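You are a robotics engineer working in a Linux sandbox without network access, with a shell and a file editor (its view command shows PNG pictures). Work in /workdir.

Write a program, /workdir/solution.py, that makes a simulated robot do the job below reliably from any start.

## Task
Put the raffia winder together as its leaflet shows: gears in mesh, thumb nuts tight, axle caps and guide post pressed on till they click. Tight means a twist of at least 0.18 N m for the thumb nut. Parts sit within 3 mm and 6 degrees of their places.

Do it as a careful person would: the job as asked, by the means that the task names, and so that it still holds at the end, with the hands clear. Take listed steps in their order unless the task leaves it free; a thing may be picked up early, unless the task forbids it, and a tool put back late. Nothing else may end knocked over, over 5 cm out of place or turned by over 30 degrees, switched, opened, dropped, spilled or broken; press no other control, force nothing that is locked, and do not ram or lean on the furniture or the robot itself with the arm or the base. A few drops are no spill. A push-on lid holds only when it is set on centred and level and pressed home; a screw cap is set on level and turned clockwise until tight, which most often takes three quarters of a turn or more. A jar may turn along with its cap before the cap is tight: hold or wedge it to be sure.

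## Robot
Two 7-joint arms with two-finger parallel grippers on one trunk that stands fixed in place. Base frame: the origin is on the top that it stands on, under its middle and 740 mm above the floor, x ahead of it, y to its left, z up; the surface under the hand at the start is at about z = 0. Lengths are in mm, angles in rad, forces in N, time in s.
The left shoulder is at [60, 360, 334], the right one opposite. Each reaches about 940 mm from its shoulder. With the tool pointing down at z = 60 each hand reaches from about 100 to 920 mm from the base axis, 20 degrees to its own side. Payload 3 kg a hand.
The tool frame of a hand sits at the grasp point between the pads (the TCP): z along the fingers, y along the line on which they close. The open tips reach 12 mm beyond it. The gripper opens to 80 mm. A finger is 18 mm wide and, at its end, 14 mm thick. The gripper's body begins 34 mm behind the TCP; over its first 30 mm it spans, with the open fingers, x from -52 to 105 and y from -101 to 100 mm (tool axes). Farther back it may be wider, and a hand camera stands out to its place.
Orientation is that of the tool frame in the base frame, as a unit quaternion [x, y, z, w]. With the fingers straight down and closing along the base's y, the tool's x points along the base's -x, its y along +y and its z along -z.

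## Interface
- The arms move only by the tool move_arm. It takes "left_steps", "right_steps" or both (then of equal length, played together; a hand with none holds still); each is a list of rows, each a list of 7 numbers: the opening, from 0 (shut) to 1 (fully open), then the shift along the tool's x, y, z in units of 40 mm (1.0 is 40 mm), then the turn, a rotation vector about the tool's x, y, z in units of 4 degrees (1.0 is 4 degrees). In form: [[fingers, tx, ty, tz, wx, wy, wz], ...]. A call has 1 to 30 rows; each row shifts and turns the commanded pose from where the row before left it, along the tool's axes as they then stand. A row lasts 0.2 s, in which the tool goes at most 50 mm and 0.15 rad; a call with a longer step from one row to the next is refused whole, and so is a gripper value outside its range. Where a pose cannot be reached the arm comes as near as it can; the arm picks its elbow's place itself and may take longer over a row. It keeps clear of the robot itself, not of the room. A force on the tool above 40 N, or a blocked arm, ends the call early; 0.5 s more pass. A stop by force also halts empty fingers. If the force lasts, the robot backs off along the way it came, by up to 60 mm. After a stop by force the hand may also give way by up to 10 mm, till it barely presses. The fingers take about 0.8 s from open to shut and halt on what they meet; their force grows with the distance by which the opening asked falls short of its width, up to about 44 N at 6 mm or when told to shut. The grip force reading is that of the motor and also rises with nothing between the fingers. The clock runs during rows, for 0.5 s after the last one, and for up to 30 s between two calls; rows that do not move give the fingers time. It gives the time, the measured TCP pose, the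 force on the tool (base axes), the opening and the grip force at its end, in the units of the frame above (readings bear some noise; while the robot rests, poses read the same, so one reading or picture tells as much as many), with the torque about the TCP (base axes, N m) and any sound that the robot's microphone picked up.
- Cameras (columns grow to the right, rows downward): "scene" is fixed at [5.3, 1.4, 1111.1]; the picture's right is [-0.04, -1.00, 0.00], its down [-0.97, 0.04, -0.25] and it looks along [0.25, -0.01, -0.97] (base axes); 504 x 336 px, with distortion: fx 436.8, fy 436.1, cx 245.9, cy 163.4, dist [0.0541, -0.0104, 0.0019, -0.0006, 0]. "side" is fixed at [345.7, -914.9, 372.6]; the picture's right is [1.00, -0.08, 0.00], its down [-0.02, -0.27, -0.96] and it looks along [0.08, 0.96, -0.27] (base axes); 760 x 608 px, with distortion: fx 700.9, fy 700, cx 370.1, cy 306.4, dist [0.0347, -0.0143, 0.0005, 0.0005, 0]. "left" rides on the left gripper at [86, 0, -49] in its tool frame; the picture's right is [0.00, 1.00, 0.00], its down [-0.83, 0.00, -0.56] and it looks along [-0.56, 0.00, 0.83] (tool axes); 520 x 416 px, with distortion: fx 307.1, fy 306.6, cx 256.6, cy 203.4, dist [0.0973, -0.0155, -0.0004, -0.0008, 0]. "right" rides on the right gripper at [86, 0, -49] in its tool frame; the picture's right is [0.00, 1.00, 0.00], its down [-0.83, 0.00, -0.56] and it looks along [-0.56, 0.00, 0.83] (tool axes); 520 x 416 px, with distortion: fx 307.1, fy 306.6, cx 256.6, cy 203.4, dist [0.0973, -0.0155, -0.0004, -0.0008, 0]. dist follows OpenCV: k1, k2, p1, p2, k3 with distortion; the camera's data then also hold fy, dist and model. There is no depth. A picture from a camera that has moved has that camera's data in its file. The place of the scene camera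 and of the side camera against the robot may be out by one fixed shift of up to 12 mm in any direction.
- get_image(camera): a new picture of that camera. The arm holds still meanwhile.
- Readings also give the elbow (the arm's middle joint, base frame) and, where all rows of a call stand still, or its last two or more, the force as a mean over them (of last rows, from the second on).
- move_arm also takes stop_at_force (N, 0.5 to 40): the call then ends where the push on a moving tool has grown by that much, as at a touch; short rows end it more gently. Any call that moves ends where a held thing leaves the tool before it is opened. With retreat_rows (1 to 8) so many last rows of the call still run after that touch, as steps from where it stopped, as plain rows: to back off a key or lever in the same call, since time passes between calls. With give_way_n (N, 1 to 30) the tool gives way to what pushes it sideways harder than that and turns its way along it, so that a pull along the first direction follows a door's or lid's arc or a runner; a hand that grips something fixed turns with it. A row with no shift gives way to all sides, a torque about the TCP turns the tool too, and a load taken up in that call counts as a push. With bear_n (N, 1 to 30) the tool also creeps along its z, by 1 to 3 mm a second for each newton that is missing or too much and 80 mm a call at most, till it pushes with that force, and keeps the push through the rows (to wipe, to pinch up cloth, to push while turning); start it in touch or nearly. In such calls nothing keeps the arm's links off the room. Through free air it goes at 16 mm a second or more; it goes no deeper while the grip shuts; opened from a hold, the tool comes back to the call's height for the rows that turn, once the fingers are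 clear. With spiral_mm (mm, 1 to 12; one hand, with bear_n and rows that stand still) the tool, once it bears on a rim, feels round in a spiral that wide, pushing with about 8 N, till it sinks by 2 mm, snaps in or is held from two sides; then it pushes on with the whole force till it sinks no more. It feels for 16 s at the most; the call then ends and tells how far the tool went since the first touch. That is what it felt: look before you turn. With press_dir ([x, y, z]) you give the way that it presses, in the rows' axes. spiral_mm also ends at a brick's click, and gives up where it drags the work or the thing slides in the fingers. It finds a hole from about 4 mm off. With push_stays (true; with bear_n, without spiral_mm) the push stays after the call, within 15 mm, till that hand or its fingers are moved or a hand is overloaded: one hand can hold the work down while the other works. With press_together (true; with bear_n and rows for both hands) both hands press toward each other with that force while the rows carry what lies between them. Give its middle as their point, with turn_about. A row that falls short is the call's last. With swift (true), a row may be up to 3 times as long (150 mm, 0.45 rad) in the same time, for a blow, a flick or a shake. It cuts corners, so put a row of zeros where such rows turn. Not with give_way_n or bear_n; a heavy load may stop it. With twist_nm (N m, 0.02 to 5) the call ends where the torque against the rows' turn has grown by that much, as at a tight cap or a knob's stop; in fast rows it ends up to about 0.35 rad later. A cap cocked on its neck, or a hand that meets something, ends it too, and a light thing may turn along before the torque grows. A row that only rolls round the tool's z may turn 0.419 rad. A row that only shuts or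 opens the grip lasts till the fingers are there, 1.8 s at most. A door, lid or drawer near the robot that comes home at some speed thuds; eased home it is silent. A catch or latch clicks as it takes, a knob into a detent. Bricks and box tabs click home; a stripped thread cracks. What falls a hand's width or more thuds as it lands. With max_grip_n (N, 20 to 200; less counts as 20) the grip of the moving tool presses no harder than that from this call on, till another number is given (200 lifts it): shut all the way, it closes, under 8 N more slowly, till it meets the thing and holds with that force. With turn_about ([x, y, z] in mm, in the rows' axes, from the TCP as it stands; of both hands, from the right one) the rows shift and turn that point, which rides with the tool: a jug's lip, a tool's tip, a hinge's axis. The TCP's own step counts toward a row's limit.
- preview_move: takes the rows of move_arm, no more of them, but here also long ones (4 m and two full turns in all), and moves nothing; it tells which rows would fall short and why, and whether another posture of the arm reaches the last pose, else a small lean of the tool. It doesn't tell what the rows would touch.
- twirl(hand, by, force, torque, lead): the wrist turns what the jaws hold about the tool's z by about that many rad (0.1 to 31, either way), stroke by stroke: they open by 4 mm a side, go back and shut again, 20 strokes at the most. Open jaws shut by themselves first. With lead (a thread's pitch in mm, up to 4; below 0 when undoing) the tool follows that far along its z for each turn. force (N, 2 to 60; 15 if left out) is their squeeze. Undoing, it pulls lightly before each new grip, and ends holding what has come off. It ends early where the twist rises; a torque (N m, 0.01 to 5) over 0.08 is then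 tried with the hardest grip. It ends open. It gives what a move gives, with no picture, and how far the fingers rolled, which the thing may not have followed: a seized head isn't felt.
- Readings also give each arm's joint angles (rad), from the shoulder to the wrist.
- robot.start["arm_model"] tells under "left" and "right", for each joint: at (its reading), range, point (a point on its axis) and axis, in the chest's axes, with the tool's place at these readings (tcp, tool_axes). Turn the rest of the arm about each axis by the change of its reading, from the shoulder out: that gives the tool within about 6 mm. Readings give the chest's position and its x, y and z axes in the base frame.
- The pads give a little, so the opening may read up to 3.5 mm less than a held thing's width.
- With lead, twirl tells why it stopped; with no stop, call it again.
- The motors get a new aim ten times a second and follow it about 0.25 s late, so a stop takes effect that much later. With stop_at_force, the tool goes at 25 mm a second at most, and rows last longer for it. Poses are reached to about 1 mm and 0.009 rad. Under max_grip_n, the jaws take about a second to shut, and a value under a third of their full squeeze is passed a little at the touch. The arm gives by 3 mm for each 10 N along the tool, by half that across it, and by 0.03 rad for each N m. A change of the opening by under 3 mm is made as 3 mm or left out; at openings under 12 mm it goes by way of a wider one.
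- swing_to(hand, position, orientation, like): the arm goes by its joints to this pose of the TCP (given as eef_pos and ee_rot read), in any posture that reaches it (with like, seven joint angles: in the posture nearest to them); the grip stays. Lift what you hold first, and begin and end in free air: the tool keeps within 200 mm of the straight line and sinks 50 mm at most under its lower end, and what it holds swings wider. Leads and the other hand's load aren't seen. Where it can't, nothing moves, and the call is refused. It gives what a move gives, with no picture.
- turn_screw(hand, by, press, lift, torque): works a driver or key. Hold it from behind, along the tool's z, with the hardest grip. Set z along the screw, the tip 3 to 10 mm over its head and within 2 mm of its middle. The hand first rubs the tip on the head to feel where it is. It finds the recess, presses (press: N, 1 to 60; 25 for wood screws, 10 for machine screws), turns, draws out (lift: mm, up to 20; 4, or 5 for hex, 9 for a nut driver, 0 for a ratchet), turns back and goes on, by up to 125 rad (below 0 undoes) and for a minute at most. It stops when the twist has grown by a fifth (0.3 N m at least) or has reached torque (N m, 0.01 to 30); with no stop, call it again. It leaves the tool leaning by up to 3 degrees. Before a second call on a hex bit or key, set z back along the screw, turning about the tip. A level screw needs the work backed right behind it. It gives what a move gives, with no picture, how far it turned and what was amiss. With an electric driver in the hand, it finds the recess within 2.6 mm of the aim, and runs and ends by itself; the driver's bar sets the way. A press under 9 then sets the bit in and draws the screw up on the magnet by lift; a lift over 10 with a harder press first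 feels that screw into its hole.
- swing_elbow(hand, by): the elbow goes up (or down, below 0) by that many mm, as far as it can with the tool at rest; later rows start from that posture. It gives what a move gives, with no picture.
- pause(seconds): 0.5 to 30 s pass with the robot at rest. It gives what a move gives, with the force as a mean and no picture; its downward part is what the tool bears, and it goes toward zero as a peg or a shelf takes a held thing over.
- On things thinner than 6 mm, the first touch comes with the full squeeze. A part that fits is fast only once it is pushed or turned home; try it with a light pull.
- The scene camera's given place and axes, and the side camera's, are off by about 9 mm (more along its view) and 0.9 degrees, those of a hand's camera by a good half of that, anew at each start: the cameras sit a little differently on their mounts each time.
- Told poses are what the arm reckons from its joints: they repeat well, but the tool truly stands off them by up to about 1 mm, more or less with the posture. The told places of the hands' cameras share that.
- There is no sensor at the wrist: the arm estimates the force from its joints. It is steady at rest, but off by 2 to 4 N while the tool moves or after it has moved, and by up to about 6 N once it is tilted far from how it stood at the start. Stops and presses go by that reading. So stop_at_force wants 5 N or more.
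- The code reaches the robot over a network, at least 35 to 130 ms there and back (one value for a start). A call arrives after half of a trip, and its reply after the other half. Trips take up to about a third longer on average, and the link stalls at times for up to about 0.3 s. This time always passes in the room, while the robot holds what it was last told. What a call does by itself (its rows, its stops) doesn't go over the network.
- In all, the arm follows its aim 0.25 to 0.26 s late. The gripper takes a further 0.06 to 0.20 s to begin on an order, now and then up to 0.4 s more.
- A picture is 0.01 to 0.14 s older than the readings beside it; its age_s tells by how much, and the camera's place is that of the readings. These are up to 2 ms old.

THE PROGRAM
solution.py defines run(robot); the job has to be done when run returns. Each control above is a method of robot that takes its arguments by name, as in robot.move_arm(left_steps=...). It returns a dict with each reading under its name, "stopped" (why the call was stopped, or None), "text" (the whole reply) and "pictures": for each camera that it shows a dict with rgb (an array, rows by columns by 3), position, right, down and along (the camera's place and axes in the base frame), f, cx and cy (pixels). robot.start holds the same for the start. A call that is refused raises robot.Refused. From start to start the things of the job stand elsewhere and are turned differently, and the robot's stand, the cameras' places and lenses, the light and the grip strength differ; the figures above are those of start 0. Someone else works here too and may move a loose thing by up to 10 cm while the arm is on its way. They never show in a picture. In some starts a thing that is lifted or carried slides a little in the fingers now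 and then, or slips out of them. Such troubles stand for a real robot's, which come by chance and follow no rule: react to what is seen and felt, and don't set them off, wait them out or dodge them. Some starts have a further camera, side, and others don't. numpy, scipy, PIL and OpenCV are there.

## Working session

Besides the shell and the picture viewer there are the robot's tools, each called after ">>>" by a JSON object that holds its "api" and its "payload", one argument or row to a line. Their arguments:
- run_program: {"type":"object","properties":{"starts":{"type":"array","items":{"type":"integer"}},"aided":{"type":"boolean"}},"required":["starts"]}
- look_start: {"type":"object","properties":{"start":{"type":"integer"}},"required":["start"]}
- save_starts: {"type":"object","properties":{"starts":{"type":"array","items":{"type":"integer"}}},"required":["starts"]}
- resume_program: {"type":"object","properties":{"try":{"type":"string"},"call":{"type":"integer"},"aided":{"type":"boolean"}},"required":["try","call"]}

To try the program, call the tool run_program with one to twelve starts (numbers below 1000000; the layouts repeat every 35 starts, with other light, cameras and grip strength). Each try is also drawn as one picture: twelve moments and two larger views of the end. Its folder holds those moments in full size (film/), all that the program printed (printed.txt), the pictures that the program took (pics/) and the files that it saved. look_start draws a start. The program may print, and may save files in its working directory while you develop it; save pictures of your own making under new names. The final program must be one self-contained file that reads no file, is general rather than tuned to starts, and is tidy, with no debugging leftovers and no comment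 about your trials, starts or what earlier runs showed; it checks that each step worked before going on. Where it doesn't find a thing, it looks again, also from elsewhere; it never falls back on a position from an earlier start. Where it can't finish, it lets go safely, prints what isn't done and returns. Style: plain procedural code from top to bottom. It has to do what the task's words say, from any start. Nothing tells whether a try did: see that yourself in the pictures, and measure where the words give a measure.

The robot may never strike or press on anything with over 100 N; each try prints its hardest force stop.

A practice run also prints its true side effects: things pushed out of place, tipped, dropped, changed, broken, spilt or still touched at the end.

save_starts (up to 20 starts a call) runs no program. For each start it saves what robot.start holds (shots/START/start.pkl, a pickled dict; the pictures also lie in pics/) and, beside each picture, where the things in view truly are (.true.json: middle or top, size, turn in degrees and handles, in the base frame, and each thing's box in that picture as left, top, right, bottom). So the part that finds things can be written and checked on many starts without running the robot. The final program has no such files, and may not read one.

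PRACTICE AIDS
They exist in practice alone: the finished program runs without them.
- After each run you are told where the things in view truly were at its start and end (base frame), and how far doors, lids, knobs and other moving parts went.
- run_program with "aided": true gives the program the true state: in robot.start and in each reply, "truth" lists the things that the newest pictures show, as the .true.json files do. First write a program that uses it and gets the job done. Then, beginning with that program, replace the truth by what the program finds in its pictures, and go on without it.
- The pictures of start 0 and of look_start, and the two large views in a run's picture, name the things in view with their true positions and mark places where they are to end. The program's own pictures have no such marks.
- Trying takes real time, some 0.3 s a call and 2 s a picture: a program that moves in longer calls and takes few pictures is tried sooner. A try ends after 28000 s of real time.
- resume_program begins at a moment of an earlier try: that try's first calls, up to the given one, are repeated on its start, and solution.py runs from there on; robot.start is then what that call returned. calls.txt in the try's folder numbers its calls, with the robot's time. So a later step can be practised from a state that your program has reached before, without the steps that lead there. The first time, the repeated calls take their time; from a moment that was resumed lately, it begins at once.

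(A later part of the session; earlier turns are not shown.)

```bash
cd /workdir; cat src/f_parts*
```

```text
# ------------------------------------------------------------------------------- handling one part

def feasible(options):
    """The options whose cost, which comes first in each, is finite, the cheapest first."""
    return sorted((option for option in options if option[0] < np.inf), key=lambda option: option[0])


def standing(part):
    return lean_of(part['kind'], part['pose']) < 10 or part['kind'] == 'guard'


def holds_of(part, lengthwise=False):
    """The widths at which a part can be gripped, and where the fingertips go.

    A fallen one is held across its body or its hub, or else by its two ends.
    """
    kind, pose = part['kind'], part['pose']
    if standing(part):
        return [(SHAPES[kind]['hold'][0], pose[0] + SHAPES[kind]['hold'][1] * UP)]
    bodies = solids(kind)[:1 + (kind in HUBS and abs(pose[1][2, 2]) < 0.4)]
    places = POST_HOLDS if kind == 'post' else [((bottom + top) / 2, radius) for _, _, bottom, top, radius in bodies]
    if lengthwise:
        places = [(height_of(kind) / 2, height_of(kind) / 2 + abs(lean_of(kind, pose) - 90) / 10)]
    holds, lowest = [], max(bottom_of(kind, pose), 0) + 1.7
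    for along, half in places:
        middle = placed(pose, [0, 0, along])
        holds.append((2 * half, middle - UP * min(8, middle[2] - lowest)))
    return holds


def hold_at(part, tool):
    holds = holds_of(part, abs(tool[1][:, 1] @ part['pose'][1][:, 2]) > 0.7)
    return min(holds, key=lambda hold: np.linalg.norm((hold[1] - placed(tool, 8 * UP))[:2]))


def load_of(part, tool):
    """A part as the fingers hold it from this pose: its grip, how far they shift it, and how wide they open."""
    position, axes = compose(inverse(tool), part['pose'])
    width, tips = hold_at(part, tool)
    shift = local(tool, tips)[1]
    return dict(kind=part['kind'], grip=(position - [0, shift, 0], axes), width=width, shift=abs(shift),
                opening=min(width + 12 + 2 * abs(shift), 80), standing=standing(part))


def guard_grips(pose):
    """Tool poses across the guard, with costs. Near the leaflet they are off its middle and rolled away."""
    pose = shifted(pose, UP * max(0, -pose[0][2]))
    lifting = mesh((5, 2.5, 0, -1), (0, 4), (0, 4, 8), range(-42, 43, 7), (90, -90))
    sliding = mesh([-0.5], (4, 8), [14], (-100, -42, -28, 28, 42, 100), (90, -90))
    for depth, roll, off, along, yaw in np.vstack([lifting, sliding]):
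        sunk = depth + (22 + off / 2) * np.sin(np.radians(roll))
        tool = compose(pose, ([-off, along, TIPS - sunk], turn(y=-roll) @ tool_axes(yaw)))
        if lowest_corner(tool, hand_boxes(min(56 + 2 * off, 80))) > 0.5:
            firmness = abs(along) / 50 if off > ONLY_SLID else (along / 40) ** 2 + (5 - depth) ** 2 / 6
            yield tool, firmness + roll / 4 + off / 8


def grips_of(part, tilts):
    """Tool poses from which a part can be gripped, with costs. A fallen one needs scope for tilting the tool."""
    kind, pose = part['kind'], part['pose']
    if kind == 'guard':
        yield from guard_grips(pose)
        return
    axis, stances = pose[1][:, 2], [(tilt, 0) for tilt in tilts] + [(0, -4), (0, 4), (tilts[-1], 4)]
    yaws = range(0, 360, 15) if abs(axis[2]) > 0.98 else heading_of(axis) + np.array([0, 180])
    holds = list(itertools.product(holds_of(part), yaws))
    if abs(axis[2]) < 0.4 and kind not in ('post', 'wheel'):
        holds += itertools.product(holds_of(part, lengthwise=True), yaws + 90)
    for ((_, tips), yaw), (tilt, off) in itertools.product(holds, stances):
        axes, middle = tool_axes(yaw, tilt), np.array([off - 5 * np.sin(np.radians(tilt)), 0, 8])
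        lowest = min(axes[2] @ ([x, 0, TIPS] - middle) for x in (-9, 9))
        left = min(lean_of(kind, (tips, tool_axes(0, end) @ axes.T @ pose[1])) for end in (-28, 55))
        cost = (tilt / 22) ** 2 if standing(part) else (left - max(lean_of(kind, pose) - 85, 0)) / 5
        yield (tips - lowest * UP - axes @ middle, axes), cost + abs(off) / 4


def backed_off(tool, distance=60):
    return shifted(tool, distance * unit(UP - tool[1][:, 2]))


def tool_at(seat, grip, lowest=0):
    """The tool's pose for a part on its seat, or above that if the tool may go no lower."""
    tool = compose(seat, inverse(grip))
    return shifted(tool, UP * max(0, lowest - tool[0][2]))


def hover(seat, grip, job):
    """The tool's pose for a part that hangs above its seat, clear of the pin."""
    return compose(shifted(seat, UP * (job['tip'] + 14 - seat[0][2])), inverse(grip))


def seat_options(hand, load, job, cloud, known):
    """The job's seats that a load reaches, with their costs, the cheapest first."""
    options, opening = [], min(load['width'] + 8, 80)
    for seat in job['seats']:
        tool = tool_at(seat, load['grip'], job['lowest'])
        key = hand, *np.round(tool[0]), *np.round(tool[1].flat, 2)
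        if key not in known:
            above = hover(seat, load['grip'], job)
            target, eye = local(state['kit'][hand], placed(above, [[0, 0, 0], CAMERA_PLACE]))
            known[key] = pose_cost(hand, tool, opening, cloud) + strain(hand, above) / 4
            known[key] += 2 * behind_shape('base', target[None], eye, 8)[0]
            known[key] += sum(pose_cost(hand, (tool[0], turn(z=swing) @ tool[1]), opening + 4, cloud) / 4
                              for swing in job.get('swing', ()))
        options.append((known[key], seat))
    return feasible(options)


def tried(means, pose):
    """Whether a hand's grip, or a push, has been tried before from about this pose."""
    return any(means == other and np.linalg.norm(pose[0] - before[0]) < 12
               and np.linalg.norm(turn_vector(before[1].T @ pose[1])) < 7 for other, before in state['no good'])


def grip_options(part, tilts, without=()):
    """The hands and tool poses that can take a part, with their costs, the cheapest first."""
    cloud, options = cloud_of(all_things(*without)), []
    for (tool, cost), hand in itertools.product(grips_of(part, tilts), HANDS):
        if not tried(hand, tool) and strain(hand, backed_off(tool)) < np.inf:
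            options.append((cost + pose_cost(hand, tool, load_of(part, tool)['opening'], cloud), hand, tool))
    return feasible(options)


def direct_plan(part, job, without=()):
    """The cost, hand and tool pose of the best grip that takes a part straight to its seat."""
    cloud, known, best = cloud_of(all_things(part, *without)), {}, (np.inf, None, None)
    tilts = job['tilts'] if standing(part) else ALL_TILTS
    for cost, hand, tool in grip_options(part, tilts, without) if standing(part) or part['kind'] == 'post' else ():
        cost += 0.4 * state['parked'][hand]
        if cost < best[0]:
            seats = seat_options(hand, load_of(part, tool), job, cloud, known)
            if seats and cost + seats[0][0] < best[0]:
                best = cost + seats[0][0], hand, tool
    return best


def look_closely(part, view, tool):
    """Measures a part anew from nearby; gives the tool pose that follows it, or None if it lies otherwise."""
    kind, before, tips = part['kind'], part['pose'], hold_at(part, tool)[1]
    take_in(view)
    if kind not in LOOSE:
        others, free = all_things(part), kind in state['fallen'] and abs(bottom_of(kind, before)) > 0.3
        pose, _ = search_pose([view], kind, before, mesh(range(-4, 5), range(-4, 5), [0]), range(-2, 3), others)
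        part['pose'], match = fit_pose([view], kind, pose, np.array([2, 2, 0.2 + free, free, free, 1]), others)
        if match < 0.2:
            forget(part)
            note_fall(kind, before[0])
    agreement = before[1][:, 2] @ part['pose'][1][:, 2]
    if all(other is not part for other in state['loose']) or (
            abs(agreement) if kind in EITHER_WAY_UP else agreement) < np.cos(np.radians(6 if standing(part) else 10)):
        return None
    if kind == 'guard':
        return compose(part['pose'], compose(inverse(before), tool))
    return shifted(tool, hold_at(part, tool)[1] - tips)


def note_miss(part, hand, tool):
    state['no good'].append((hand, tool))
    part['misses'] = part.get('misses', 0) + 1
    if part['misses'] >= 3:
        dismiss(part)


def pick_up(part, hand, planned):
    """Looks at a part from nearby, grips it and lifts it; tells whether it is in the hand.

    A part that the fingers have to shift far is only slid to where the next grip can be a firm one.
    """
    load = load_of(part, planned)
    park(other_hand(hand), planned[0])
    if not travel(hand, backed_off(planned), load['opening']):
        state['no good'].append((hand, planned))
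        return False
    tool = look_closely(part, look(hand), planned)
    if not tool or np.linalg.norm(tool[0] - planned[0]) > 3 and pose_cost(
            hand, tool, load['opening'], cloud_of(all_things())) == np.inf:
        return False
    touched = move(hand, [backed_off(tool, 40), tool], step=5, rest=1, stop_at_force=10)['stopped']
    if np.linalg.norm(tool_pose(hand)[0] - tool[0]) < (2.5 if touched else 5):
        set_opening(hand, 0, max_grip_n=20 if part['kind'] in SOFT or load['shift'] > ONLY_SLID else 200)
    if not -5 < grip_width(hand) - load['width'] < 2:
        note_miss(part, hand, tool)
    elif load['shift'] > ONLY_SLID:
        part['pose'] = shifted(part['pose'], (compose(tool, load['grip'])[0] - part['pose'][0]) * [1, 1, 0])
    else:
        forget(part)
        state['load'][hand] = load_of(part, tool_pose(hand))
    if not state['load'][hand]:
        set_opening(hand, min(load['opening'], load['width'] + 12))
        move(hand, [backed_off(tool)], step=20)
        return False
    points, where = cloud_of(all_things())[0], (part['kind'], part['pose'])
    above = points[beside(*where, points) < 3, 2].max(initial=0) - bottom_of(*where)
    move(hand, [shifted(tool, UP * (above + 15)) if above > 30 else backed_off(tool)], step=20)
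    return True


def check_grip(hand, view):
    """Looks how the held part sits, and whether it has slid or swung in the fingers; gives its outline's match."""
    load, tool = state['load'][hand], view['tool']
    kind, frame = load['kind'], turn(z=to_polar(hand, tool)[[0, 3]].sum())
    yaws = np.arange(-12, 12.1, 1.5) if 'teeth' in SHAPES[kind] else [0]
    along, spin = 3 if kind == 'guard' else 0.8, 3 * ('period' in SHAPES[kind])
    shifts = mesh(np.linspace(-along, along, 9), [0], [0]) @ frame.T
    pose, _ = search_pose([view], kind, compose(tool, load['grip']), shifts, yaws)
    kept = fit_pose([view], kind, pose, np.array([along, 0.1, 0.3, 0, 0.1, spin]), frame=frame)
    swings = [compose((np.array([0, 0, 6]), turn(y=swing)), shifted(compose(inverse(tool), pose), [0, 0, -6]))
              for swing in np.arange(-10, 10.1, 2)]
    shifts = mesh(range(-3, 4), [0], np.arange(-9, 1.1, 0.5)) @ frame.T
    slid = max((search_pose([view], kind, compose(tool, grip), shifts) for grip in swings), key=lambda found: found[1])
    slid = fit_pose([view], kind, slid[0], np.array([1, 0.1, 1, 0.5, 2, spin]), frame=frame)
    pose, match = slid if load['standing'] and slid[1] > kept[1] + 0.12 else kept
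    if match > 0.25:
        load['grip'] = compose(inverse(tool), pose)
    return match


def let_go(hand):
    """Opens the fingers; gives the part as it is left."""
    load = state['load'][hand]
    part = dict(kind=load['kind'], pose=compose(tool_pose(hand), load['grip']), score=1, eye=tool_pose(hand)[0])
    state['load'][hand] = None
    set_opening(hand, min(load['width'] + 8, 80))
    return part


def rise(hand, clear_of):
    """Lifts the fingers well above the given height."""
    tool = tool_pose(hand)
    move(hand, [shifted(tool, UP * max(45, clear_of + 30 - tool[0][2]))], step=20, rest=1)


def spot_job(load, spot, cloud):
    """The job of leaving a part on a place of the table, turned any way that leaves room round it.

    A fallen part is tilted toward upright with the tool, as far as the hand clears the table with a small drop.
    The post, which cannot stand, is laid flat.
    """
    kind, options = load['kind'], []
    for axes in [tool_axes(0, tilt) @ load['grip'][1] for tilt in END_TILTS]:
        seat = resting(kind, spot, axes)
        drop = max(0, 3.5 - lowest_corner(tool_at(seat, load['grip']), hand_boxes(0)))
        lean = abs(lean_of(kind, seat) - 90 * (kind == 'post'))
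        options.append((round(lean) + 60 * (lean > STEADY[kind]) + drop ** 2 / 8, axes, drop))
    _, axes, drop = (0, np.eye(3), 0) if load['standing'] else min(options, key=lambda option: option[0])
    seats = [shifted(resting(kind, spot, turn(z=yaw) @ axes), drop * UP) for yaw in range(0, 360, 15)]
    return dict(seats=[seat for seat in seats if beside(kind, seat, cloud[0]).min() > 20], spot=spot, lowest=0,
                tip=16 + seats[0][0][2])


def best_spots(part, hand, load, toward, cost_after):
    """The cost of leaving a part on the free place that best suits what is to come, and the best few such jobs."""
    cloud = cloud_of(all_things(part))
    spots = mesh(range(120, 561, 20), range(-500, 501, 20), [0])
    room = cdist(spots[:, :2], cloud[0][:, :2]).min(1) + 1
    cramped = (70 / room) ** 2 * (1 if load['standing'] else 4)
    detour = cdist(spots, [part['pose'][0], toward]).sum(1) / 250
    options = []
    for i in np.argsort(detour + cramped):
        if len(options) < 12 and room[i] > 40 and on_free_table(spots[i], 110) and all(
                np.linalg.norm(spots[i] - job['spot']) > 55 for _, job in options):
            job = spot_job(load, spots[i], cloud)
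            for cost, seat in seat_options(hand, load, job, cloud, {})[:1]:
                left = dict(part, pose=at_rest(part['kind'], seat))
                if standing(left) or part['kind'] == 'post':
                    cost += cost_after(left)
                else:
                    cost += 10 + min([30] + [option[0] for option in grip_options(left, ALL_TILTS, [part])])
                options.append((cost + detour[i] / 2 + cramped[i] / 2 * (not load['standing']), job))
    options.sort(key=lambda option: option[0])
    return options[0][0] if options else np.inf, [job for _, job in options[:4]]


def set_down(hand, jobs):
    """Leaves the held part on the first free place that it gets to, or else right below; tells which it was."""
    load, cloud = state['load'][hand], cloud_of(all_things())
    options = ((seat, job) for job in jobs for _, seat in seat_options(hand, load, job, cloud, {})[:2])
    seat = next((seat for seat, job in options if travel(hand, hover(seat, load['grip'], job))), None)
    if seat and load['standing']:
        check_grip(hand, look(hand))
    tool = tool_pose(hand)
    lowest = tool_at(seat, load['grip'])[0][2] - 2 if seat else TIPS
    move(hand, [shifted(tool, UP * (lowest - tool[0][2]))], step=4, stop_at_force=7)
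    part = let_go(hand)
    if seat and load['standing'] and lean_of(load['kind'], part['pose']) < 15:
        state['loose'].append(dict(part, pose=upright(part['pose'][0] * [1, 1, 0], yaw_of(part['pose'][1]))))
    else:
        note_fall(load['kind'], tool[0])
    rise(hand, part['pose'][0][2] + height_of(load['kind']))
    return bool(seat)


def aside_plan(part, toward, cost_after):
    """The cost, hand, tool pose and jobs of the best way to stand a part elsewhere on the table."""
    options, best = grip_options(part, ALL_TILTS), (np.inf, None, None, None)
    for hand in HANDS:
        for cost, _, tool in [option for option in options if option[1] == hand][:1 if standing(part) else 3]:
            if cost + 3 < best[0]:
                spot_cost, jobs = best_spots(part, hand, load_of(part, tool), toward, cost_after)
                best = min(best, (cost + spot_cost, hand, tool, jobs), key=lambda plan: plan[0])
    return best


def clear_away(part, place):
    """The plan that takes a part well away from a place."""
    return aside_plan(part, part['pose'][0], lambda left: (90 / (beside(left['kind'], left['pose'], place) + 1)) ** 4)


def next_move(kind, job):
    """The part to pick up next for a job, the hand, its pose, and the jobs of setting it down on the way, if any.

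    A part that lies on the work comes first. One that no grip takes straight to its seat goes by way of the
    table, and one that is hemmed in is freed. If none is to be seen, it may lie under the guard.
    The guard is rather pushed along its rests than taken from them by a poor plan.
    """
    parts = [part for part in loose(kind) if bottom_of(kind, part['pose']) > 8] or loose(kind)
    on_rests = any(np.linalg.norm(local(state['kit']['right'], part['pose'][0]) - GUARD_REST) < 6 for part in parts)
    plans = [(*direct_plan(part, job), None, part) for part in parts]
    plans.append((POOR_PLAN if kind == 'guard' and on_rests else np.inf, None, None, None, None))
    for part in parts:
        if min(plan[0] for plan in plans) > GOOD_PLAN:
            plan = aside_plan(part, job['seats'][0][0], lambda left: direct_plan(left, job, [part])[0])
            plans.append((*plan, part))
    for part, other in itertools.product(parts, state['loose']):
        if min(plan[0] for plan in plans) > 2 * GOOD_PLAN and other is not part and other['kind'] != 'post' and \
                beside(other['kind'], other['pose'], part['pose'][0]) < 110:
            grips = [option[0] for option in grip_options(part, ALL_TILTS, [other])]
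            grips += [1.5 * GOOD_PLAN] * bool(beside(kind, part['pose'], other['pose'][0]) < 35)
            if grips:
                cost, *plan = clear_away(other, part['pose'][0])
                plans.append((cost + min(grips) + (3 if standing(part) else 12), *plan, other))
    for guard in [guard for guard in loose('guard') if guard['pose'][0][2] > 8 and not parts]:
        state['last seen'][kind] = guard['pose'][0] * [1, 1, 0]
        plans.append((*clear_away(guard, guard['pose'][0]), guard))
    _, hand, tool, aside, part = min(plans, key=lambda plan: plan[0])
    return part if hand else None, hand, tool, aside


def blocked(part, points, shift):
    """Whether firm things are in the way of these points of a part."""
    firm = cloud_of(state['fixed'] + state['fitted'])[0]
    firm = firm[np.abs(firm[:, 2] - bottom_of(part['kind'], part['pose']) - 14) < 12]
    room = [cdist((points + share * shift)[:, :2], firm[:, :2]).min() for share in np.linspace(0, 1, 40)]
    needed = room_of(part) if part['kind'] in LOOSE else holds_of(part)[0][0] / 2
    return min(room) < min(needed - 4, room[0] - 2)


def push_lines(part):
    """The points and directions for pushing a part straight on: lengthwise for a long one, else any way."""
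    kind, pose, kit = part['kind'], part['pose'], state['kit']['right']
    middle, half = middle_of(kind, pose), half_length(kind, pose)
    if kind in LOOSE:
        rim, low = placed(pose, surface(kind)) - middle, np.append(middle[:2], bottom_of(kind, pose) + 5)
        ways = [kit[1] @ turn(z=yaw)[0] for yaw in (90, 270, 180, 135, 225, 45, 315, 0)]
        return [(low + way * (rim @ way).min(), way) for way in ways]
    own = unit(half * [1, 1, 0])
    ways = [own] + [way for way in (kit[1][:, 1], -kit[1][:, 1]) if way @ own > 0.96]
    return [(middle - sign * half, sign * way) for sign in (1, -1) for way in ways]


def pushes_of(part):
    """Where to push a part, which way and how far: off the leaflet, on to where it can be gripped, or round."""
    kind, pose, kit = part['kind'], part['pose'], state['kit']['right']
    middle, half, width = middle_of(kind, pose), half_length(kind, pose), holds_of(part)[0][0]
    own, (outward, along_base, _) = unit(half * [1, 1, 0]), kit[1].T
    too_far = local(kit, middle)[0] - GUARD_CLEAR
    for along in (0, 20, -20, 35, -35) if kind == 'guard' and abs(own @ along_base) > 0.96 and too_far > 6 else ():
        yield middle + along * own + outward * width / 2 - UP * min(4, middle[2] - 2.5), -outward, too_far
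    for distance, (point, way) in itertools.product(range(30, 271, 30), push_lines(part)):
        shift = (distance - 20) * way
        if not blocked(part, middle + np.outer([-1, 0, 1], half), shift) and grip_options(
                dict(part, pose=shifted(pose, shift)), ALL_TILTS, state['loose']):
            for aside in (0, 6, -6):
                yield point + aside * np.cross(UP, way), way, distance
    for distance, along, sign in itertools.product((30, 17), (0.9, -0.9, 0.5, -0.5), (1, -1)):
        way, point = sign * np.cross(UP, own), middle + along * half
        if np.hypot(*half[:2]) > 10 and not blocked(part, point[None], (distance - 11) * way):
            yield point - way * width / 2, way, distance


def shove(part):
    """Pushes a part out of a narrow place with the shut fingers; tells whether they got at it."""
    cloud, whole = cloud_of(all_things(part)), cloud_of(all_things())
    stances = mesh(range(0, 360, 90), (0, -7, -14, -22, 25, 45), (12, 4))
    for point, way, distance in pushes_of(part) if part['kind'] != 'post' or not standing(part) else ():
        heading, options = heading_of(way), []
        if tried('push', upright(point, heading)):
            continue
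        for hand, (yaw, tilt, gap) in itertools.product(HANDS, stances):
            axes = tool_axes(heading + yaw, tilt)
            tips = mesh((-9, 9), (-15, 15), [TIPS]) @ axes.T
            start = point - way * (gap + (tips @ way).max()) - UP * (1.2 + tips[:, 2].min()), axes
            poses = [shifted(start, along * way) for along in np.linspace(0, gap + distance, 12)]
            if pose_cost(hand, start, 0, whole) < np.inf:
                options.append((sum(pose_cost(hand, tool, 0, cloud) for tool in poses) + abs(tilt) - gap, hand, poses))
        for _, hand, poses in feasible(options)[:2]:
            park(other_hand(hand), point)
            if travel(hand, backed_off(poses[0]), 0):
                if not move(hand, poses[:1], step=5, rest=1, stop_at_force=10)['stopped']:
                    move(hand, poses[-1:], step=5, stop_at_force=12)
                state['no good'].append(('push', upright(point, heading)))
                forget(part)
                note_fall(part['kind'], part['pose'][0] + tool_pose(hand)[0] - poses[0][0])
                move(hand, [backed_off(tool_pose(hand))], step=20)
                return True
    return False


def fetch(kind, job):
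    """Gets a part into a hand, in a grip that suits its seat; gives the hand."""
    searched, pushes = False, 0
    for _ in range(30):
        while state['to find']:
            searched = state['to find'] == {kind}
            search_for([state['to find'].pop()])
        if not searched and not any(part['score'] > SURE for part in loose(kind)):
            search_for([kind])
        part, hand, tool, aside = next_move(kind, job)
        searched = bool(part) and part['kind'] != kind
        if not part and not loose(kind) and kind not in state['elusive']:
            state['elusive'].add(kind)
            note_fall(kind, state['last seen'].get(kind, job['seats'][0][0]))
        elif not part:
            pushes += 1
            if pushes > 6 or not any(standing(part) and dismiss(part) or shove(part) or dismiss(part)
                                     for part in loose(kind)):
                raise Trouble(f'the {kind} cannot be gripped' if loose(kind) else f'no {kind} is to be seen')
        elif pick_up(part, hand, tool):
            if not aside:
                return hand
            if not set_down(hand, aside):
                state['no good'].append((hand, tool))
            searched = False
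    raise Trouble(f'the {kind} does not stay in the fingers')
```

```bash
cd /workdir; cat src/g_steps*
```

```text
# ------------------------------------------------------------------------------ fitting the parts

def job_for(place, height, yaws=range(0, 360, 15), along=None, **more):
    """Where a part is to sit: on the pin at this place of the base, its underside at this height."""
    top = PINS[place][1] if place in PINS else 18
    seats = [compose(state['kit']['right'], upright([0, along or place, height], yaw)) for yaw in yaws]
    return dict(seats=seats, tip=top, entry=top, lowest=top - PALM_ROOM, slack=3, tilts=(0, 12, 25)) | more


def seat_for(hand, seat):
    """A seat as the given hand finds it."""
    return compose(state['kit'][hand], compose(inverse(state['kit']['right']), seat))


def has_sagged(hand):
    """Whether the held part has slid so far that the fingers are on a thinner piece of it."""
    return grip_width(hand) < state['load'][hand]['width'] - 6


def bring_over(hand, job):
    """Takes the held part to just above its pin and measures part and base there; gives the seat, or None."""
    load = state['load'][hand]
    for _, seat in seat_options(hand, load, job, cloud_of(all_things()), {})[:5]:
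        seat = seat_for(hand, seat)
        if not has_sagged(hand) and travel(hand, hover(seat, load['grip'], job)):
            view = look(hand)
            check_grip(hand, view)
            held = dict(kind=load['kind'], pose=compose(view['tool'], load['grip']))
            kit, _ = fit_pose([view], 'base', state['kit'][hand], np.array([0.5, 0.5, 0.2, 0, 0, 0.1]),
                              state['fitted'] + state['loose'] + [held])
            return compose(kit, compose(inverse(state['kit'][hand]), seat))
    return None


def underside(hand):
    return placed(tool_pose(hand), state['load'][hand]['grip'][0])[2]


def lower(hand, seat, job):
    """Feels the held part down its pin, circling on the tip and turning on teeth or a square.

    Tells whether to let go: the part is down, or it is on the pin and can be neither steered nor lifted off.
    """
    grip, twists, spirals = state['load'][hand]['grip'], list(job.get('twists', ())), [2.5, 4]
    above = compose(shifted(seat, UP * (job['entry'] + 4 - seat[0][2])), inverse(grip))
    move(hand, [hover(seat, grip, job)], step=12)
    if not move(hand, [above], step=5, rest=1, stop_at_force=14)['stopped']:
        settle(hand, above)
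    depth = tool_at(seat, grip, job['lowest'] + 1.5)[0][2]
    while tool_pose(hand)[0][2] > depth + job['slack']:
        tool = tool_pose(hand)
        move(hand, [shifted(tool, UP * (depth - 1.5 - tool[0][2]))], step=3, stop_at_force=14)
        part = compose(tool_pose(hand), grip)
        threaded = part[0][2] < job['entry'] - 4
        if tool_pose(hand)[0][2] < depth + job['slack'] or threaded and has_sagged(hand):
            break
        if threaded and twists:
            lifted = [shifted(part, 3 * UP), (part[0] + 3 * UP, turn(z=twists.pop(0)) @ seat[1])]
            move(hand, [compose(pose, inverse(grip)) for pose in lifted], step=12, rest=1)
        elif spirals:
            move(hand, [], rest=2, bear_n=9, spiral_mm=spirals.pop(0), press_dir=(-UP @ tool[1]).tolist())
        else:
            clear = shifted(tool_pose(hand), UP * (job['tip'] + 25 - underside(hand)))
            return bool(move(hand, [clear], step=5, stop_at_force=25)['stopped'])
    return True


def rolls(opening, *angles):
    """Rows that only roll the tool; positive angles are clockwise from above."""
    return [[opening / 80, 0, 0, 0, 0, 0, angle / 4] for angle in angles]


def screw(hand, seat):
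    """Spins a thumb nut down with a light grip, then turns it with a firm one; tells whether it has got tight.

    It is tight when the twist ends two strokes running.
    """
    end = seat[0] + UP * (TIPS - 2), turn(z=-48) @ tool_pose(hand)[1]
    spin = 3 * (rolls(34, 0, -24, -24, -24, -24) + rolls(22.5, 0, 24, 24, 24, 24))
    regrip = rolls(34, 0, -24, -24, 0, 0, 6, 6, 0) + rolls(0, 0, 0, 0)
    state['opening'][hand], jams = 34, 0

    def play(rows, **options):
        stopped = str(call('move_arm', **{hand + '_steps': rows}, **options)['stopped'] or '')
        empty = grip_width(hand) < 15
        if stopped or options:
            set_opening(hand, 34)
            move(hand, [end])
        return 'empty' if empty else 'tight' if 'torque' in stopped else 'jammed' if stopped else 'free'

    if move(hand, [end], stop_at_force=20)['stopped']:
        return False
    for spins in (8, 1, 1, 1, 1, 1, 1, 2, 2):
        results = [play(spin) for _ in range(spins)]
        for _ in range(2):
            results += [play(regrip), play(rolls(0, *[3] * 8), twist_nm=TIGHT)]
        jams += results.count('jammed')
        if results.count('tight') == 2 or 'empty' in results or jams > 2:
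            break
    return results.count('tight') == 2


def press(hand):
    """Presses the held cap or post on, the second time harder, until it clicks."""
    for force in (22, 34):
        if not state['clicked']:
            move(hand, [shifted(tool_pose(hand), -20 * UP)], step=2, stop_at_force=force)
            move(hand, [], rest=2)


def push_home(hand, top):
    """Presses on the top of a cap or the post with the shut fingertips until it clicks."""
    cloud, now = cloud_of(all_things()), tool_pose(hand)[1]
    above = min(((top + UP * (TIPS + 20), tool_axes(yaw)) for yaw in range(0, 360, 15)), key=lambda pose: (
        pose_cost(hand, shifted(pose, -24 * UP), 0, cloud) + np.linalg.norm(turn_vector(now.T @ pose[1])) / 90))
    state['loose'].append(dict(kind='cap', pose=upright(top - height_of('cap') * UP)))
    arrived = travel(hand, above, 0)
    state['loose'].pop()
    for _ in range(2):
        if arrived and not state['clicked']:
            move(hand, [shifted(above, -42 * UP)], step=4, stop_at_force=39)
            move(hand, [above], step=10, rest=1)
    move(hand, [shifted(tool_pose(hand), 25 * UP)], step=20)
    set_opening(hand, 40)


def on_pin(view, kind, seat, rises):
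    """The pose, so far above its seat, at which a view best shows a part on its pin, and its outline's match."""
    period = SHAPES[kind].get('period', 0)
    yaws = np.arange(0, period, 45 / SHAPES[kind].get('teeth', 6)) if period and kind in LOOSE else [0]
    pose, _ = search_pose([view], kind, seat, mesh([0], [0], rises), yaws, all_things())
    return fit_pose([view], kind, pose, np.array([0.4, 0.4, 0.5, 0, 0, 4 * bool(period)]), all_things())


def on_seat(view, kind, seat):
    """The pose of a part that a view shows on its seat rather than higher up its pin, or None."""
    pose, match = on_pin(view, kind, seat, range(-2, 3))
    higher, higher_match = on_pin(view, kind, seat, range(6, 19))
    return pose if match > 0.25 and (match > higher_match - 0.1 or higher[0][2] < seat[0][2] + 4) else None


def stuck_on_pin(view, kind, seat):
    """Whether a view shows a part that has stayed above its seat; if so, it is listed as one to be picked up."""
    pose, _ = on_pin(view, kind, seat, range(5, 30))
    stuck = score_of(view, kind, pose, all_things()) > DOUBTFUL
    if stuck:
        state['loose'].append(dict(kind=kind, pose=pose, score=1, eye=view['camera'][0]))
        state['to find'].discard(kind)
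    return stuck


def confirm(hand, kind, seat):
    """Looks whether a part sits on its seat, if need be also from elsewhere, and lists it as fitted if so."""
    views = []
    for side in (None, 0, -80):
        view = look(hand) if side is None else view_of(seat[0], 220, side, (0, -12, 12, 28))
        views += [view] * bool(view)
        pose = view and on_seat(view, kind, seat)
        if pose:
            state['fitted'].append(dict(kind=kind, pose=pose))
            return True
    if not any(stuck_on_pin(view, kind, seat) for view in views):
        note_fall(kind, seat[0])
    return False


def put_back(hand):
    """Leaves whatever a hand holds on the nearest free place of the table."""
    load = state['load'][hand]
    if load:
        part = dict(kind=load['kind'], pose=compose(tool_pose(hand), load['grip']))
        set_down(hand, best_spots(part, hand, load, part['pose'][0], lambda left: 0)[1])


def deliver(hand, job):
    """Takes the held part down its pin and lets go; gives where it is, or None if it has had to be put back."""
    for _ in range(2):
        seat = bring_over(hand, job)
        if seat and lower(hand, seat, job):
            if state['load'][hand]['kind'] in PRESSED:
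                press(hand)
            return upright(seat[0], yaw_of(let_go(hand)['pose'][1]))
    put_back(hand)
    return None


def caught_by_pin(hand, load, job):
    """The seat of a part that has been lost near its pin and has dropped down it, or None."""
    kind, seat, opening = load['kind'], seat_for(hand, job['seats'][0]), min(load['width'] + 8, 80)
    away = np.linalg.norm((compose(tool_pose(hand), load['grip'])[0] - seat[0])[:2])
    if away < 8:
        set_opening(hand, opening)
        rise(hand, job['tip'])
    elif away > 120 or not any(travel(hand, hover(option, load['grip'], job), opening)
                               for _, option in seat_options(hand, load, job, cloud_of(all_things()), {})[:5]):
        return None
    view = look(hand)
    pose = on_seat(view, kind, seat)
    if pose and score_of(view, kind, pose, all_things()) > DOUBTFUL - 0.1:
        state['to find'].discard(kind)
        return seat
    stuck_on_pin(view, kind, seat)
    return None


def install(kind, job):
    """One attempt to take a part from the table to its seat; tells whether it sits there."""
    hand = fetch(kind, job)
    state['clicked'], load, seat = False, state['load'][hand], None
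    with contextlib.suppress(Slip):
        seat = deliver(hand, job)
    if not seat and kind in state['to find']:
        seat = caught_by_pin(hand, load, job)
    if not seat:
        return False
    tight = kind != 'nut' or screw(hand, seat)
    rise(hand, max(job['tip'], seat[0][2] + height_of(kind)))
    seat = shifted(seat, -UP * job.get('sinks', 0))
    if kind in PRESSED and not state['clicked']:
        push_home(hand, seat[0] + UP * height_of(kind))
    if not confirm(hand, kind, seat):
        return False
    if not tight or kind in PRESSED and not state['clicked']:
        raise Trouble(f'the {kind} does not ' + ('click' if tight else 'get tight'))
    return True


def fit(kind, job):
    """Fits a part, beginning anew if it jams or is lost on the way."""
    for _ in range(8):
        with contextlib.suppress(Slip):
            if install(kind, job):
                return
    raise Trouble(f'the {kind} does not get to its seat')


def yaw_on_base(kind):
    part = next(part for part in state['fitted'] if part['kind'] == kind)
    return yaw_of(state['kit']['right'][1].T @ part['pose'][1])


def meshing_yaws(kind, neighbour):
    """The yaws at which a gear's gaps take the teeth of the gear before it."""
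    own, other = (360 / SHAPES[gear]['teeth'] for gear in (kind, neighbour))
    phase = (yaw_on_base(neighbour) + 90) / other
    return 90 + (0.5 - phase + np.arange(SHAPES[kind]['teeth'])) * own


def job_of(kind, place):
    if kind in ('bush', 'spool'):
        return job_for(place, 18)
    if kind == 'small gear':
        return job_for(place, 28, [90, -90])
    if kind == 'middle gear':
        return job_for(place, 28, meshing_yaws(kind, 'small gear'), twists=(2.5, -2.5, 5, -5, 7.5, -7.5, 10, -10))
    if kind == 'large gear':
        yaws = [yaw for yaw in meshing_yaws(kind, 'middle gear') if abs(wrap(yaw, 90)) <= 9]
        return job_for(place, 28, yaws, twists=(2, -2, 4, -4, 6, -6, 8, -8))
    if kind == 'pillar':
        return job_for(place, 18, entry=52.5)
    if kind == 'guard':
        return job_for(place, 46, [0], along=-53, entry=52.5, lowest=0)
    if kind == 'nut':
        return job_for(place, 58, tilts=(0,), swing=(-48, 48), slack=1.6, sinks=6)
    if kind == 'wheel':
        return job_for(place, 53.7, [-90 + wrap(yaw_on_base('large gear'), 90)], twists=(2, -2, 4, -4, 6, -6))
    if kind == 'reel':
        return job_for(place, 53.5, entry=126, twists=(12, 24, 36, 48, 60, 72, 84))
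    if kind == 'core':
        return job_for(place, 59, entry=106)
    if kind == 'flange':
        return job_for(place, 107)
    if kind == 'cap':
        return job_for(place, PINS[place][1] - 8, tilts=(0,), lowest=0, sinks=4.5)
    return job_for(place, 4, tilts=(0,), entry=13, sinks=4)


STEPS = [('bush', TALL_AXLE), ('bush', SHORT_AXLE), ('bush', MEDIUM_AXLE), ('small gear', TALL_AXLE),
         ('middle gear', SHORT_AXLE), ('large gear', MEDIUM_AXLE), ('pillar', NEAR_STUD), ('pillar', FAR_STUD),
         ('guard', TALL_AXLE), ('nut', FAR_STUD), ('nut', NEAR_STUD), ('wheel', MEDIUM_AXLE), ('reel', TALL_AXLE),
         ('core', TALL_AXLE), ('flange', TALL_AXLE), ('cap', TALL_AXLE), ('cap', MEDIUM_AXLE), ('spool', WOODEN_PIN),
         ('post', POST_HOLE)]


def begin(robot):
    state.clear()
    state.update({'robot': robot, 'reading': robot.start, 'fitted': [], 'last seen': {}, 'no good': [], 'mount': {},
                  'fix': dict.fromkeys(HANDS, np.zeros(6)), 'opening': dict.fromkeys(HANDS, 80), 'clicked': False,
                  'load': dict.fromkeys(HANDS), 'parked': dict.fromkeys(HANDS, False), 'fallen': set(),
                  'to find': set(), 'elusive': set(), 'touches': 0})
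    for hand in HANDS:
        state['mount'][hand] = compose(inverse(tool_pose(hand)), make_view(robot.start['pictures'][hand])['told'])


def run(robot):
    begin(robot)
    try:
        survey()
        for kind, place in STEPS:
            fit(kind, job_of(kind, place))
        print('The winder is put together.')
    except (Trouble, robot.Refused) as trouble:
        print(f'Stopped: {trouble}. Not fitted:', ', '.join(kind for kind, _ in STEPS[len(state['fitted']):]))
    for hand, action in itertools.product(HANDS, (put_back, park)):
        try:
            action(hand)
        except (Trouble, robot.Refused) as trouble:
            print(f'While clearing the {hand} hand: {trouble}.')
```

```bash
cd /workdir; ls runs/052_start217; head -60 runs/052_start217/printed.txt | cut -c1-260; head -30 runs/052_start217/calls.txt | cut -c1-220; cat mk.py; cat dev.py; cat kin.py
```

```text
calls.txt
dev.txt
film
film.png
log.pkl
pics
printed.txt
solution.py
Stopped: the right arm keeps being stopped on its way. Not fitted: bush, bush, bush, small gear, middle gear, large gear, pillar, pillar, guard, nut, nut, wheel, reel, core, flange, cap, cap, spool, post
While clearing the right hand: the right arm keeps being stopped on its way.
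1 0.4 s preview_move
2 2.8 s move_arm
3 3.0 s preview_move
4 5.9 s move_arm
5 6.0 s get_image
6 6.1 s preview_move
7 8.9 s move_arm
8 8.9 s get_image
9 9.1 s preview_move
10 11.6 s move_arm
11 11.7 s get_image
12 11.8 s preview_move
13 14.3 s move_arm
14 14.4 s get_image
15 14.6 s preview_move
16 20.4 s move_arm
17 24.9 s preview_move
18 31.6 s move_arm
19 33.1 s move_arm
20 34.4 s swing_elbow
21 34.5 s get_image
22 36.4 s preview_move
23 41.1 s move_arm
24 44.3 s move_arm
25 44.8 s preview_move
26 46.9 s move_arm
27 50.1 s move_arm
28 50.2 s preview_move
29 53.1 s move_arm
30 53.2 s preview_move
# python mk.py [until] [run_dir step] ; extra.py is appended when present and EXTRA=1
import sys,os,base64,pickle
src=''.join(open('src/'+f).read() for f in sorted(os.listdir('src')) if f.endswith('.py'))
if sys.argv[1:2]==['final']: open('solution.py','w').write(src); sys.exit()
until=int(sys.argv[1]) if len(sys.argv)>1 else 99
res=''
if len(sys.argv)>3:
    b=open(f'runs/{sys.argv[2]}/state_{sys.argv[3]}.pkl','rb').read();res=base64.b64encode(b).decode();print('resume at call',pickle.loads(b)['n'])
extra=open('extra.py').read() if os.environ.get('EXTRA') else ''
open('solution.py','w').write(src+extra+open('dev.py').read()+f'\nUNTIL={until}\nRESUME={res!r}\n'+("DEV['verbose']=1\n" if os.environ.get('V') else ''))


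# DEV ONLY
import pickle, base64, traceback, time
np.set_printoptions(suppress=True, precision=1, linewidth=200)
DEV = dict(n=0, log=[], tag='', cpu=0)
NAME={'brass bush':'bush','hand wheel':'wheel','card core':'core','top flange':'flange','small raffia spool':'spool','thumb nut':'nut','gear guard':'guard'}
def say(*a):
    with open('dev.txt', 'a') as f: print(f'[{DEV["n"]}]', *a, file=f)
def _wrap(name, after=None, before=None):
    f = globals().get(name)
    if f is None: return
    def g(*a, **k):
        pre = before(*a, **k) if before else None
        r = f(*a, **k)
        if after: after(r, pre, *a, **k)
        return r
    globals()[name] = g
def _truth(kind, near):
    T = DEV.get('truth') or []
    T = T['things'] if isinstance(T, dict) else T
    L = [x for x in T if NAME.get(x['name'], x['name']) == kind]
    if not L: return None
    x = min(L, key=lambda x: np.linalg.norm(np.array(x['centre']) - near))
    return x
def _err(kind, pose):
    x = _truth(kind, pose[0])
    if x is None: return ''
    c = placed(pose, [0, 0, height_of(kind) / 2])
    s = f'err {c - np.array(x["centre"])} tilt {x["tilt"]}'
    if 'period' in SHAPES[kind]:
        s += f' yawerr {wrap(yaw_of(pose[1]) - x["yaw"] - (11.25 if kind == "middle gear" else 90 if kind == "guard" else 0), 360 / SHAPES[kind].get("teeth", 2 if kind=="guard" else 4)):.1f}'
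    return s
def _call(r, pre, control, **k):
    DEV['n'] += 1
    if control == 'get_image':
        DEV['truth'] = r.get('truth')
        DEV['log'].append(dict(name=f'{DEV["n"]} {DEV["tag"]}', hand=k['camera'], pic=r['pictures'][k['camera']], truth=r.get('truth'),
                               r={a: b for a, b in state['reading'].items() if a != 'pictures'},
                               state=pickle.dumps({a: b for a, b in state.items() if a not in ('robot', 'reading')})))
    elif control == 'preview_move':
        if 'every row' not in r['text']: say('PREVIEW', r['text'][:160].replace('\n', ' '))
    else:
        extra = [l for l in r['text'].split('\n') if not l.startswith(('left_', 'right_', 't:', 'chest', 'left joints', 'right joints', 'stop', 'truth', 'head pan'))]
        h = k.get('hand') or ('left' if 'left_steps' in k else 'right')
        if r['stopped'] or extra or DEV.get('verbose'):
            say(' ', control[:5], h[0], tool_pose(h)[0], 'F', np.array(r[h + '_force']), 'Mz', r[h + '_moment'][2], 'w', r[h + '_grip_width'], '|', (r['stopped'] or '')[11:95], '|', ' '.join(extra)[:300])
        if abs(r[h + '_joint angles'][2]) > 0.9 and abs(DEV.get('q3' + h, 0)) <= 0.9: say('ELBOW', h, np.array(r[h + '_joint angles']), r[h + '_elbow'])
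        DEV['q3' + h] = r[h + '_joint angles'][2]
def _d(h, t):
    c = to_polar(h, t); return f'{h[0]}{c[1]:.0f} y{c[3]:.0f} t{c[4]:.0f} ro{c[5]:.0f}'
_wrap('call', _call)
_wrap('pick_up', lambda r, pre, part, hand, tool: say('pick', part['kind'], part['pose'][0], _d(hand, tool), 'score', round(part['score'], 2), r, *(['LEAN', round(lean_of(part['kind'], part['pose']))] if lean_of(part['kind'], part['pose']) > 3 else []), 'w', grip_width(hand), _err(part['kind'], part['pose'])))
def _cg(r, pre, hand, view):
    load = state['load'][hand]
    if not load: return
    say('grip', np.round(r, 2), 'moved', load['grip'][0] - pre[0], turn_vector(load['grip'][1] @ pre[1].T), _err(load['kind'], compose(view['tool'], load['grip'])))
_wrap('check_grip', _cg, lambda hand, view: state['load'][hand]['grip'])
_wrap('bring_over', lambda r, pre, hand, job: say('over', _d(hand, tool_pose(hand)), *(('seat', r[0], 'shift', (r[0] - job['seats'][0][0])) if r else ('NONE',))))
_wrap('lower', lambda r, pre, hand, seat, job: say('lowered', r, round(underside(hand), 1), 'off', (placed(tool_pose(hand), state['load'][hand]['grip'][0]) - seat[0])[:2]))
def _conf(r, pre, hand, kind, seat):
    say('confirm', r, 'seat yaw', round(yaw_of(seat[1]), 1))
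_wrap('on_pin', lambda r, pre, view, kind, seat, rises: say('on pin', r[0][0] - seat[0], 'yaw', round(yaw_of(r[0][1]), 1), 'match', round(r[1], 2), _err(kind, r[0])))
_wrap('confirm', _conf)
_wrap('set_down', lambda r, pre, hand, job: say('set down', r, tool_pose(hand)[0], _d(hand, tool_pose(hand))))
for _n in ('post', 'guard'): _wrap('find_' + _n, lambda r, pre, views, *a, kind=_n: say('find', kind, len(views), local(state['kit']['right'], middle_of(kind, r[0])), half_length(kind, r[0]), round(r[1], 2), round(lean_of(kind, r[0])), _err(kind, r[0])))
_wrap('shove', lambda r, pre, part: say('shove', r, part['kind']))
_wrap('stuck_on_pin', lambda r, *a: say('stuck', r))
_wrap('caught_by_pin', lambda r, *a: say('caught', bool(r)))
_wrap('search_for', lambda r, pre, kinds: len(kinds) == 1 and say('found', [(p['pose'][0].round().tolist(), round(lean_of(p['kind'], p['pose'])), round(float(p['score']), 2), _err(p['kind'], p['pose'])) for p in loose(kinds[0])]), lambda kinds: say('search', [k for k in kinds if missing(k) > 0], [(p['kind'], round(p['score'], 2)) for p in state['loose'] if p['score'] < SURE]))
_wrap('calibrate_hand', lambda r, pre, hand, kit: say('calib', hand, r[0], r[1][0], round(yaw_of(r[1][1]), 2), len(r[2])))
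_wrap('survey', lambda r, pre: say('survey', 'leaflet', [local(state['kit']['right'], f['pose'][0]) for f in state['fixed'] if f['kind'] == 'leaflet'], ' '.join(f'{p["kind"]}:{p["score"]:.2f}' for p in state['loose'])))
def _save(i):
    pickle.dump(dict({a: b for a, b in state.items() if a not in ('robot', 'reading')}, n=DEV['n'], i=i), open(f'state_{i}.pkl', 'wb'))
def _fit_before(kind, *a):
    i = len(state['fitted']); _save(i); DEV['tag'] = kind
    say('=====', i, kind, 't', state['reading']['t'])
    if i >= UNTIL: raise KeyboardInterrupt
_wrap('fit', None, _fit_before)
_run = run
def run(robot):
    global survey, STEPS
    if RESUME:
        saved = pickle.loads(base64.b64decode(RESUME))
        DEV['n'] = saved.pop('n'); STEPS = STEPS[saved.pop('i'):]
        survey = lambda: state.update({'fallen': set(), 'to find': set(), 'elusive': set(), **saved})
        def _begin(robot): state.update(robot=robot, reading=robot.start, clicked=False)
        globals()['begin'] = _begin
    try:
        _run(robot)
    except KeyboardInterrupt:
        pass
    except Exception:
        print(traceback.format_exc()[-1500:])
    finally:
        say('end t', state['reading']['t'], 'cpu', round(time.process_time()))
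        pickle.dump(DEV['log'], open('log.pkl', 'wb'))
from lib0 import *
def skew(a): return np.array([[0,-a[2],a[1]],[a[2],0,-a[0]],[-a[1],a[0],0.]])
def rot(v): return cv2.Rodrigues(np.asarray(v,float))[0]
def rotvec(R): return Rot.from_matrix(R).as_rotvec()
def arm(start,h):
    m=start['arm_model'][h]; c=np.array(start['chest position'])
    ax=np.array(m['axis']); ax/=np.linalg.norm(ax,axis=1)[:,None]
    return dict(at=np.array(m['at']),lim=np.array(m['range']),pt=np.array(m['point'])+c,ax=ax,tcp=np.array(m['tcp'])+c,R=Rot.from_matrix(np.array(m['tool_axes']).T).as_matrix())
def fk(A,q):
    R=np.eye(3);t=np.zeros(3);P=[];X=[]
    for i in range(7):
        p=R@A['pt'][i]+t;a=R@A['ax'][i];P.append(p);X.append(a)
        Q=rot(a*(q[i]-A['at'][i]));R=Q@R;t=Q@(t-p)+p
    return R@A['tcp']+t,R@A['R'],np.array(P),np.array(X)
def ik(A,p,R,q,it=60,m=0.03):
    q=np.array(q,float)
    for _ in range(it):
        p0,R0,P,X=fk(A,q)
        e=np.r_[(p-p0)/300,rotvec(R@R0.T)]
        J=np.vstack([np.cross(X,p0-P).T/300,X.T,np.eye(7)[2]*0.05])
        e=np.r_[e,-q[2]*0.05]
        d=np.linalg.solve(J.T@J+1e-4*np.eye(7),J.T@e)
        d*=min(1,0.4/np.abs(d).max())
        q=np.clip(q+d,A['lim'][:,0]+m,A['lim'][:,1]-m)
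        if np.abs(d).max()<1e-4: break
    p0,R0,P,X=fk(A,q)
    return q,np.linalg.norm(p-p0)+300*np.linalg.norm(rotvec(R@R0.T))
```

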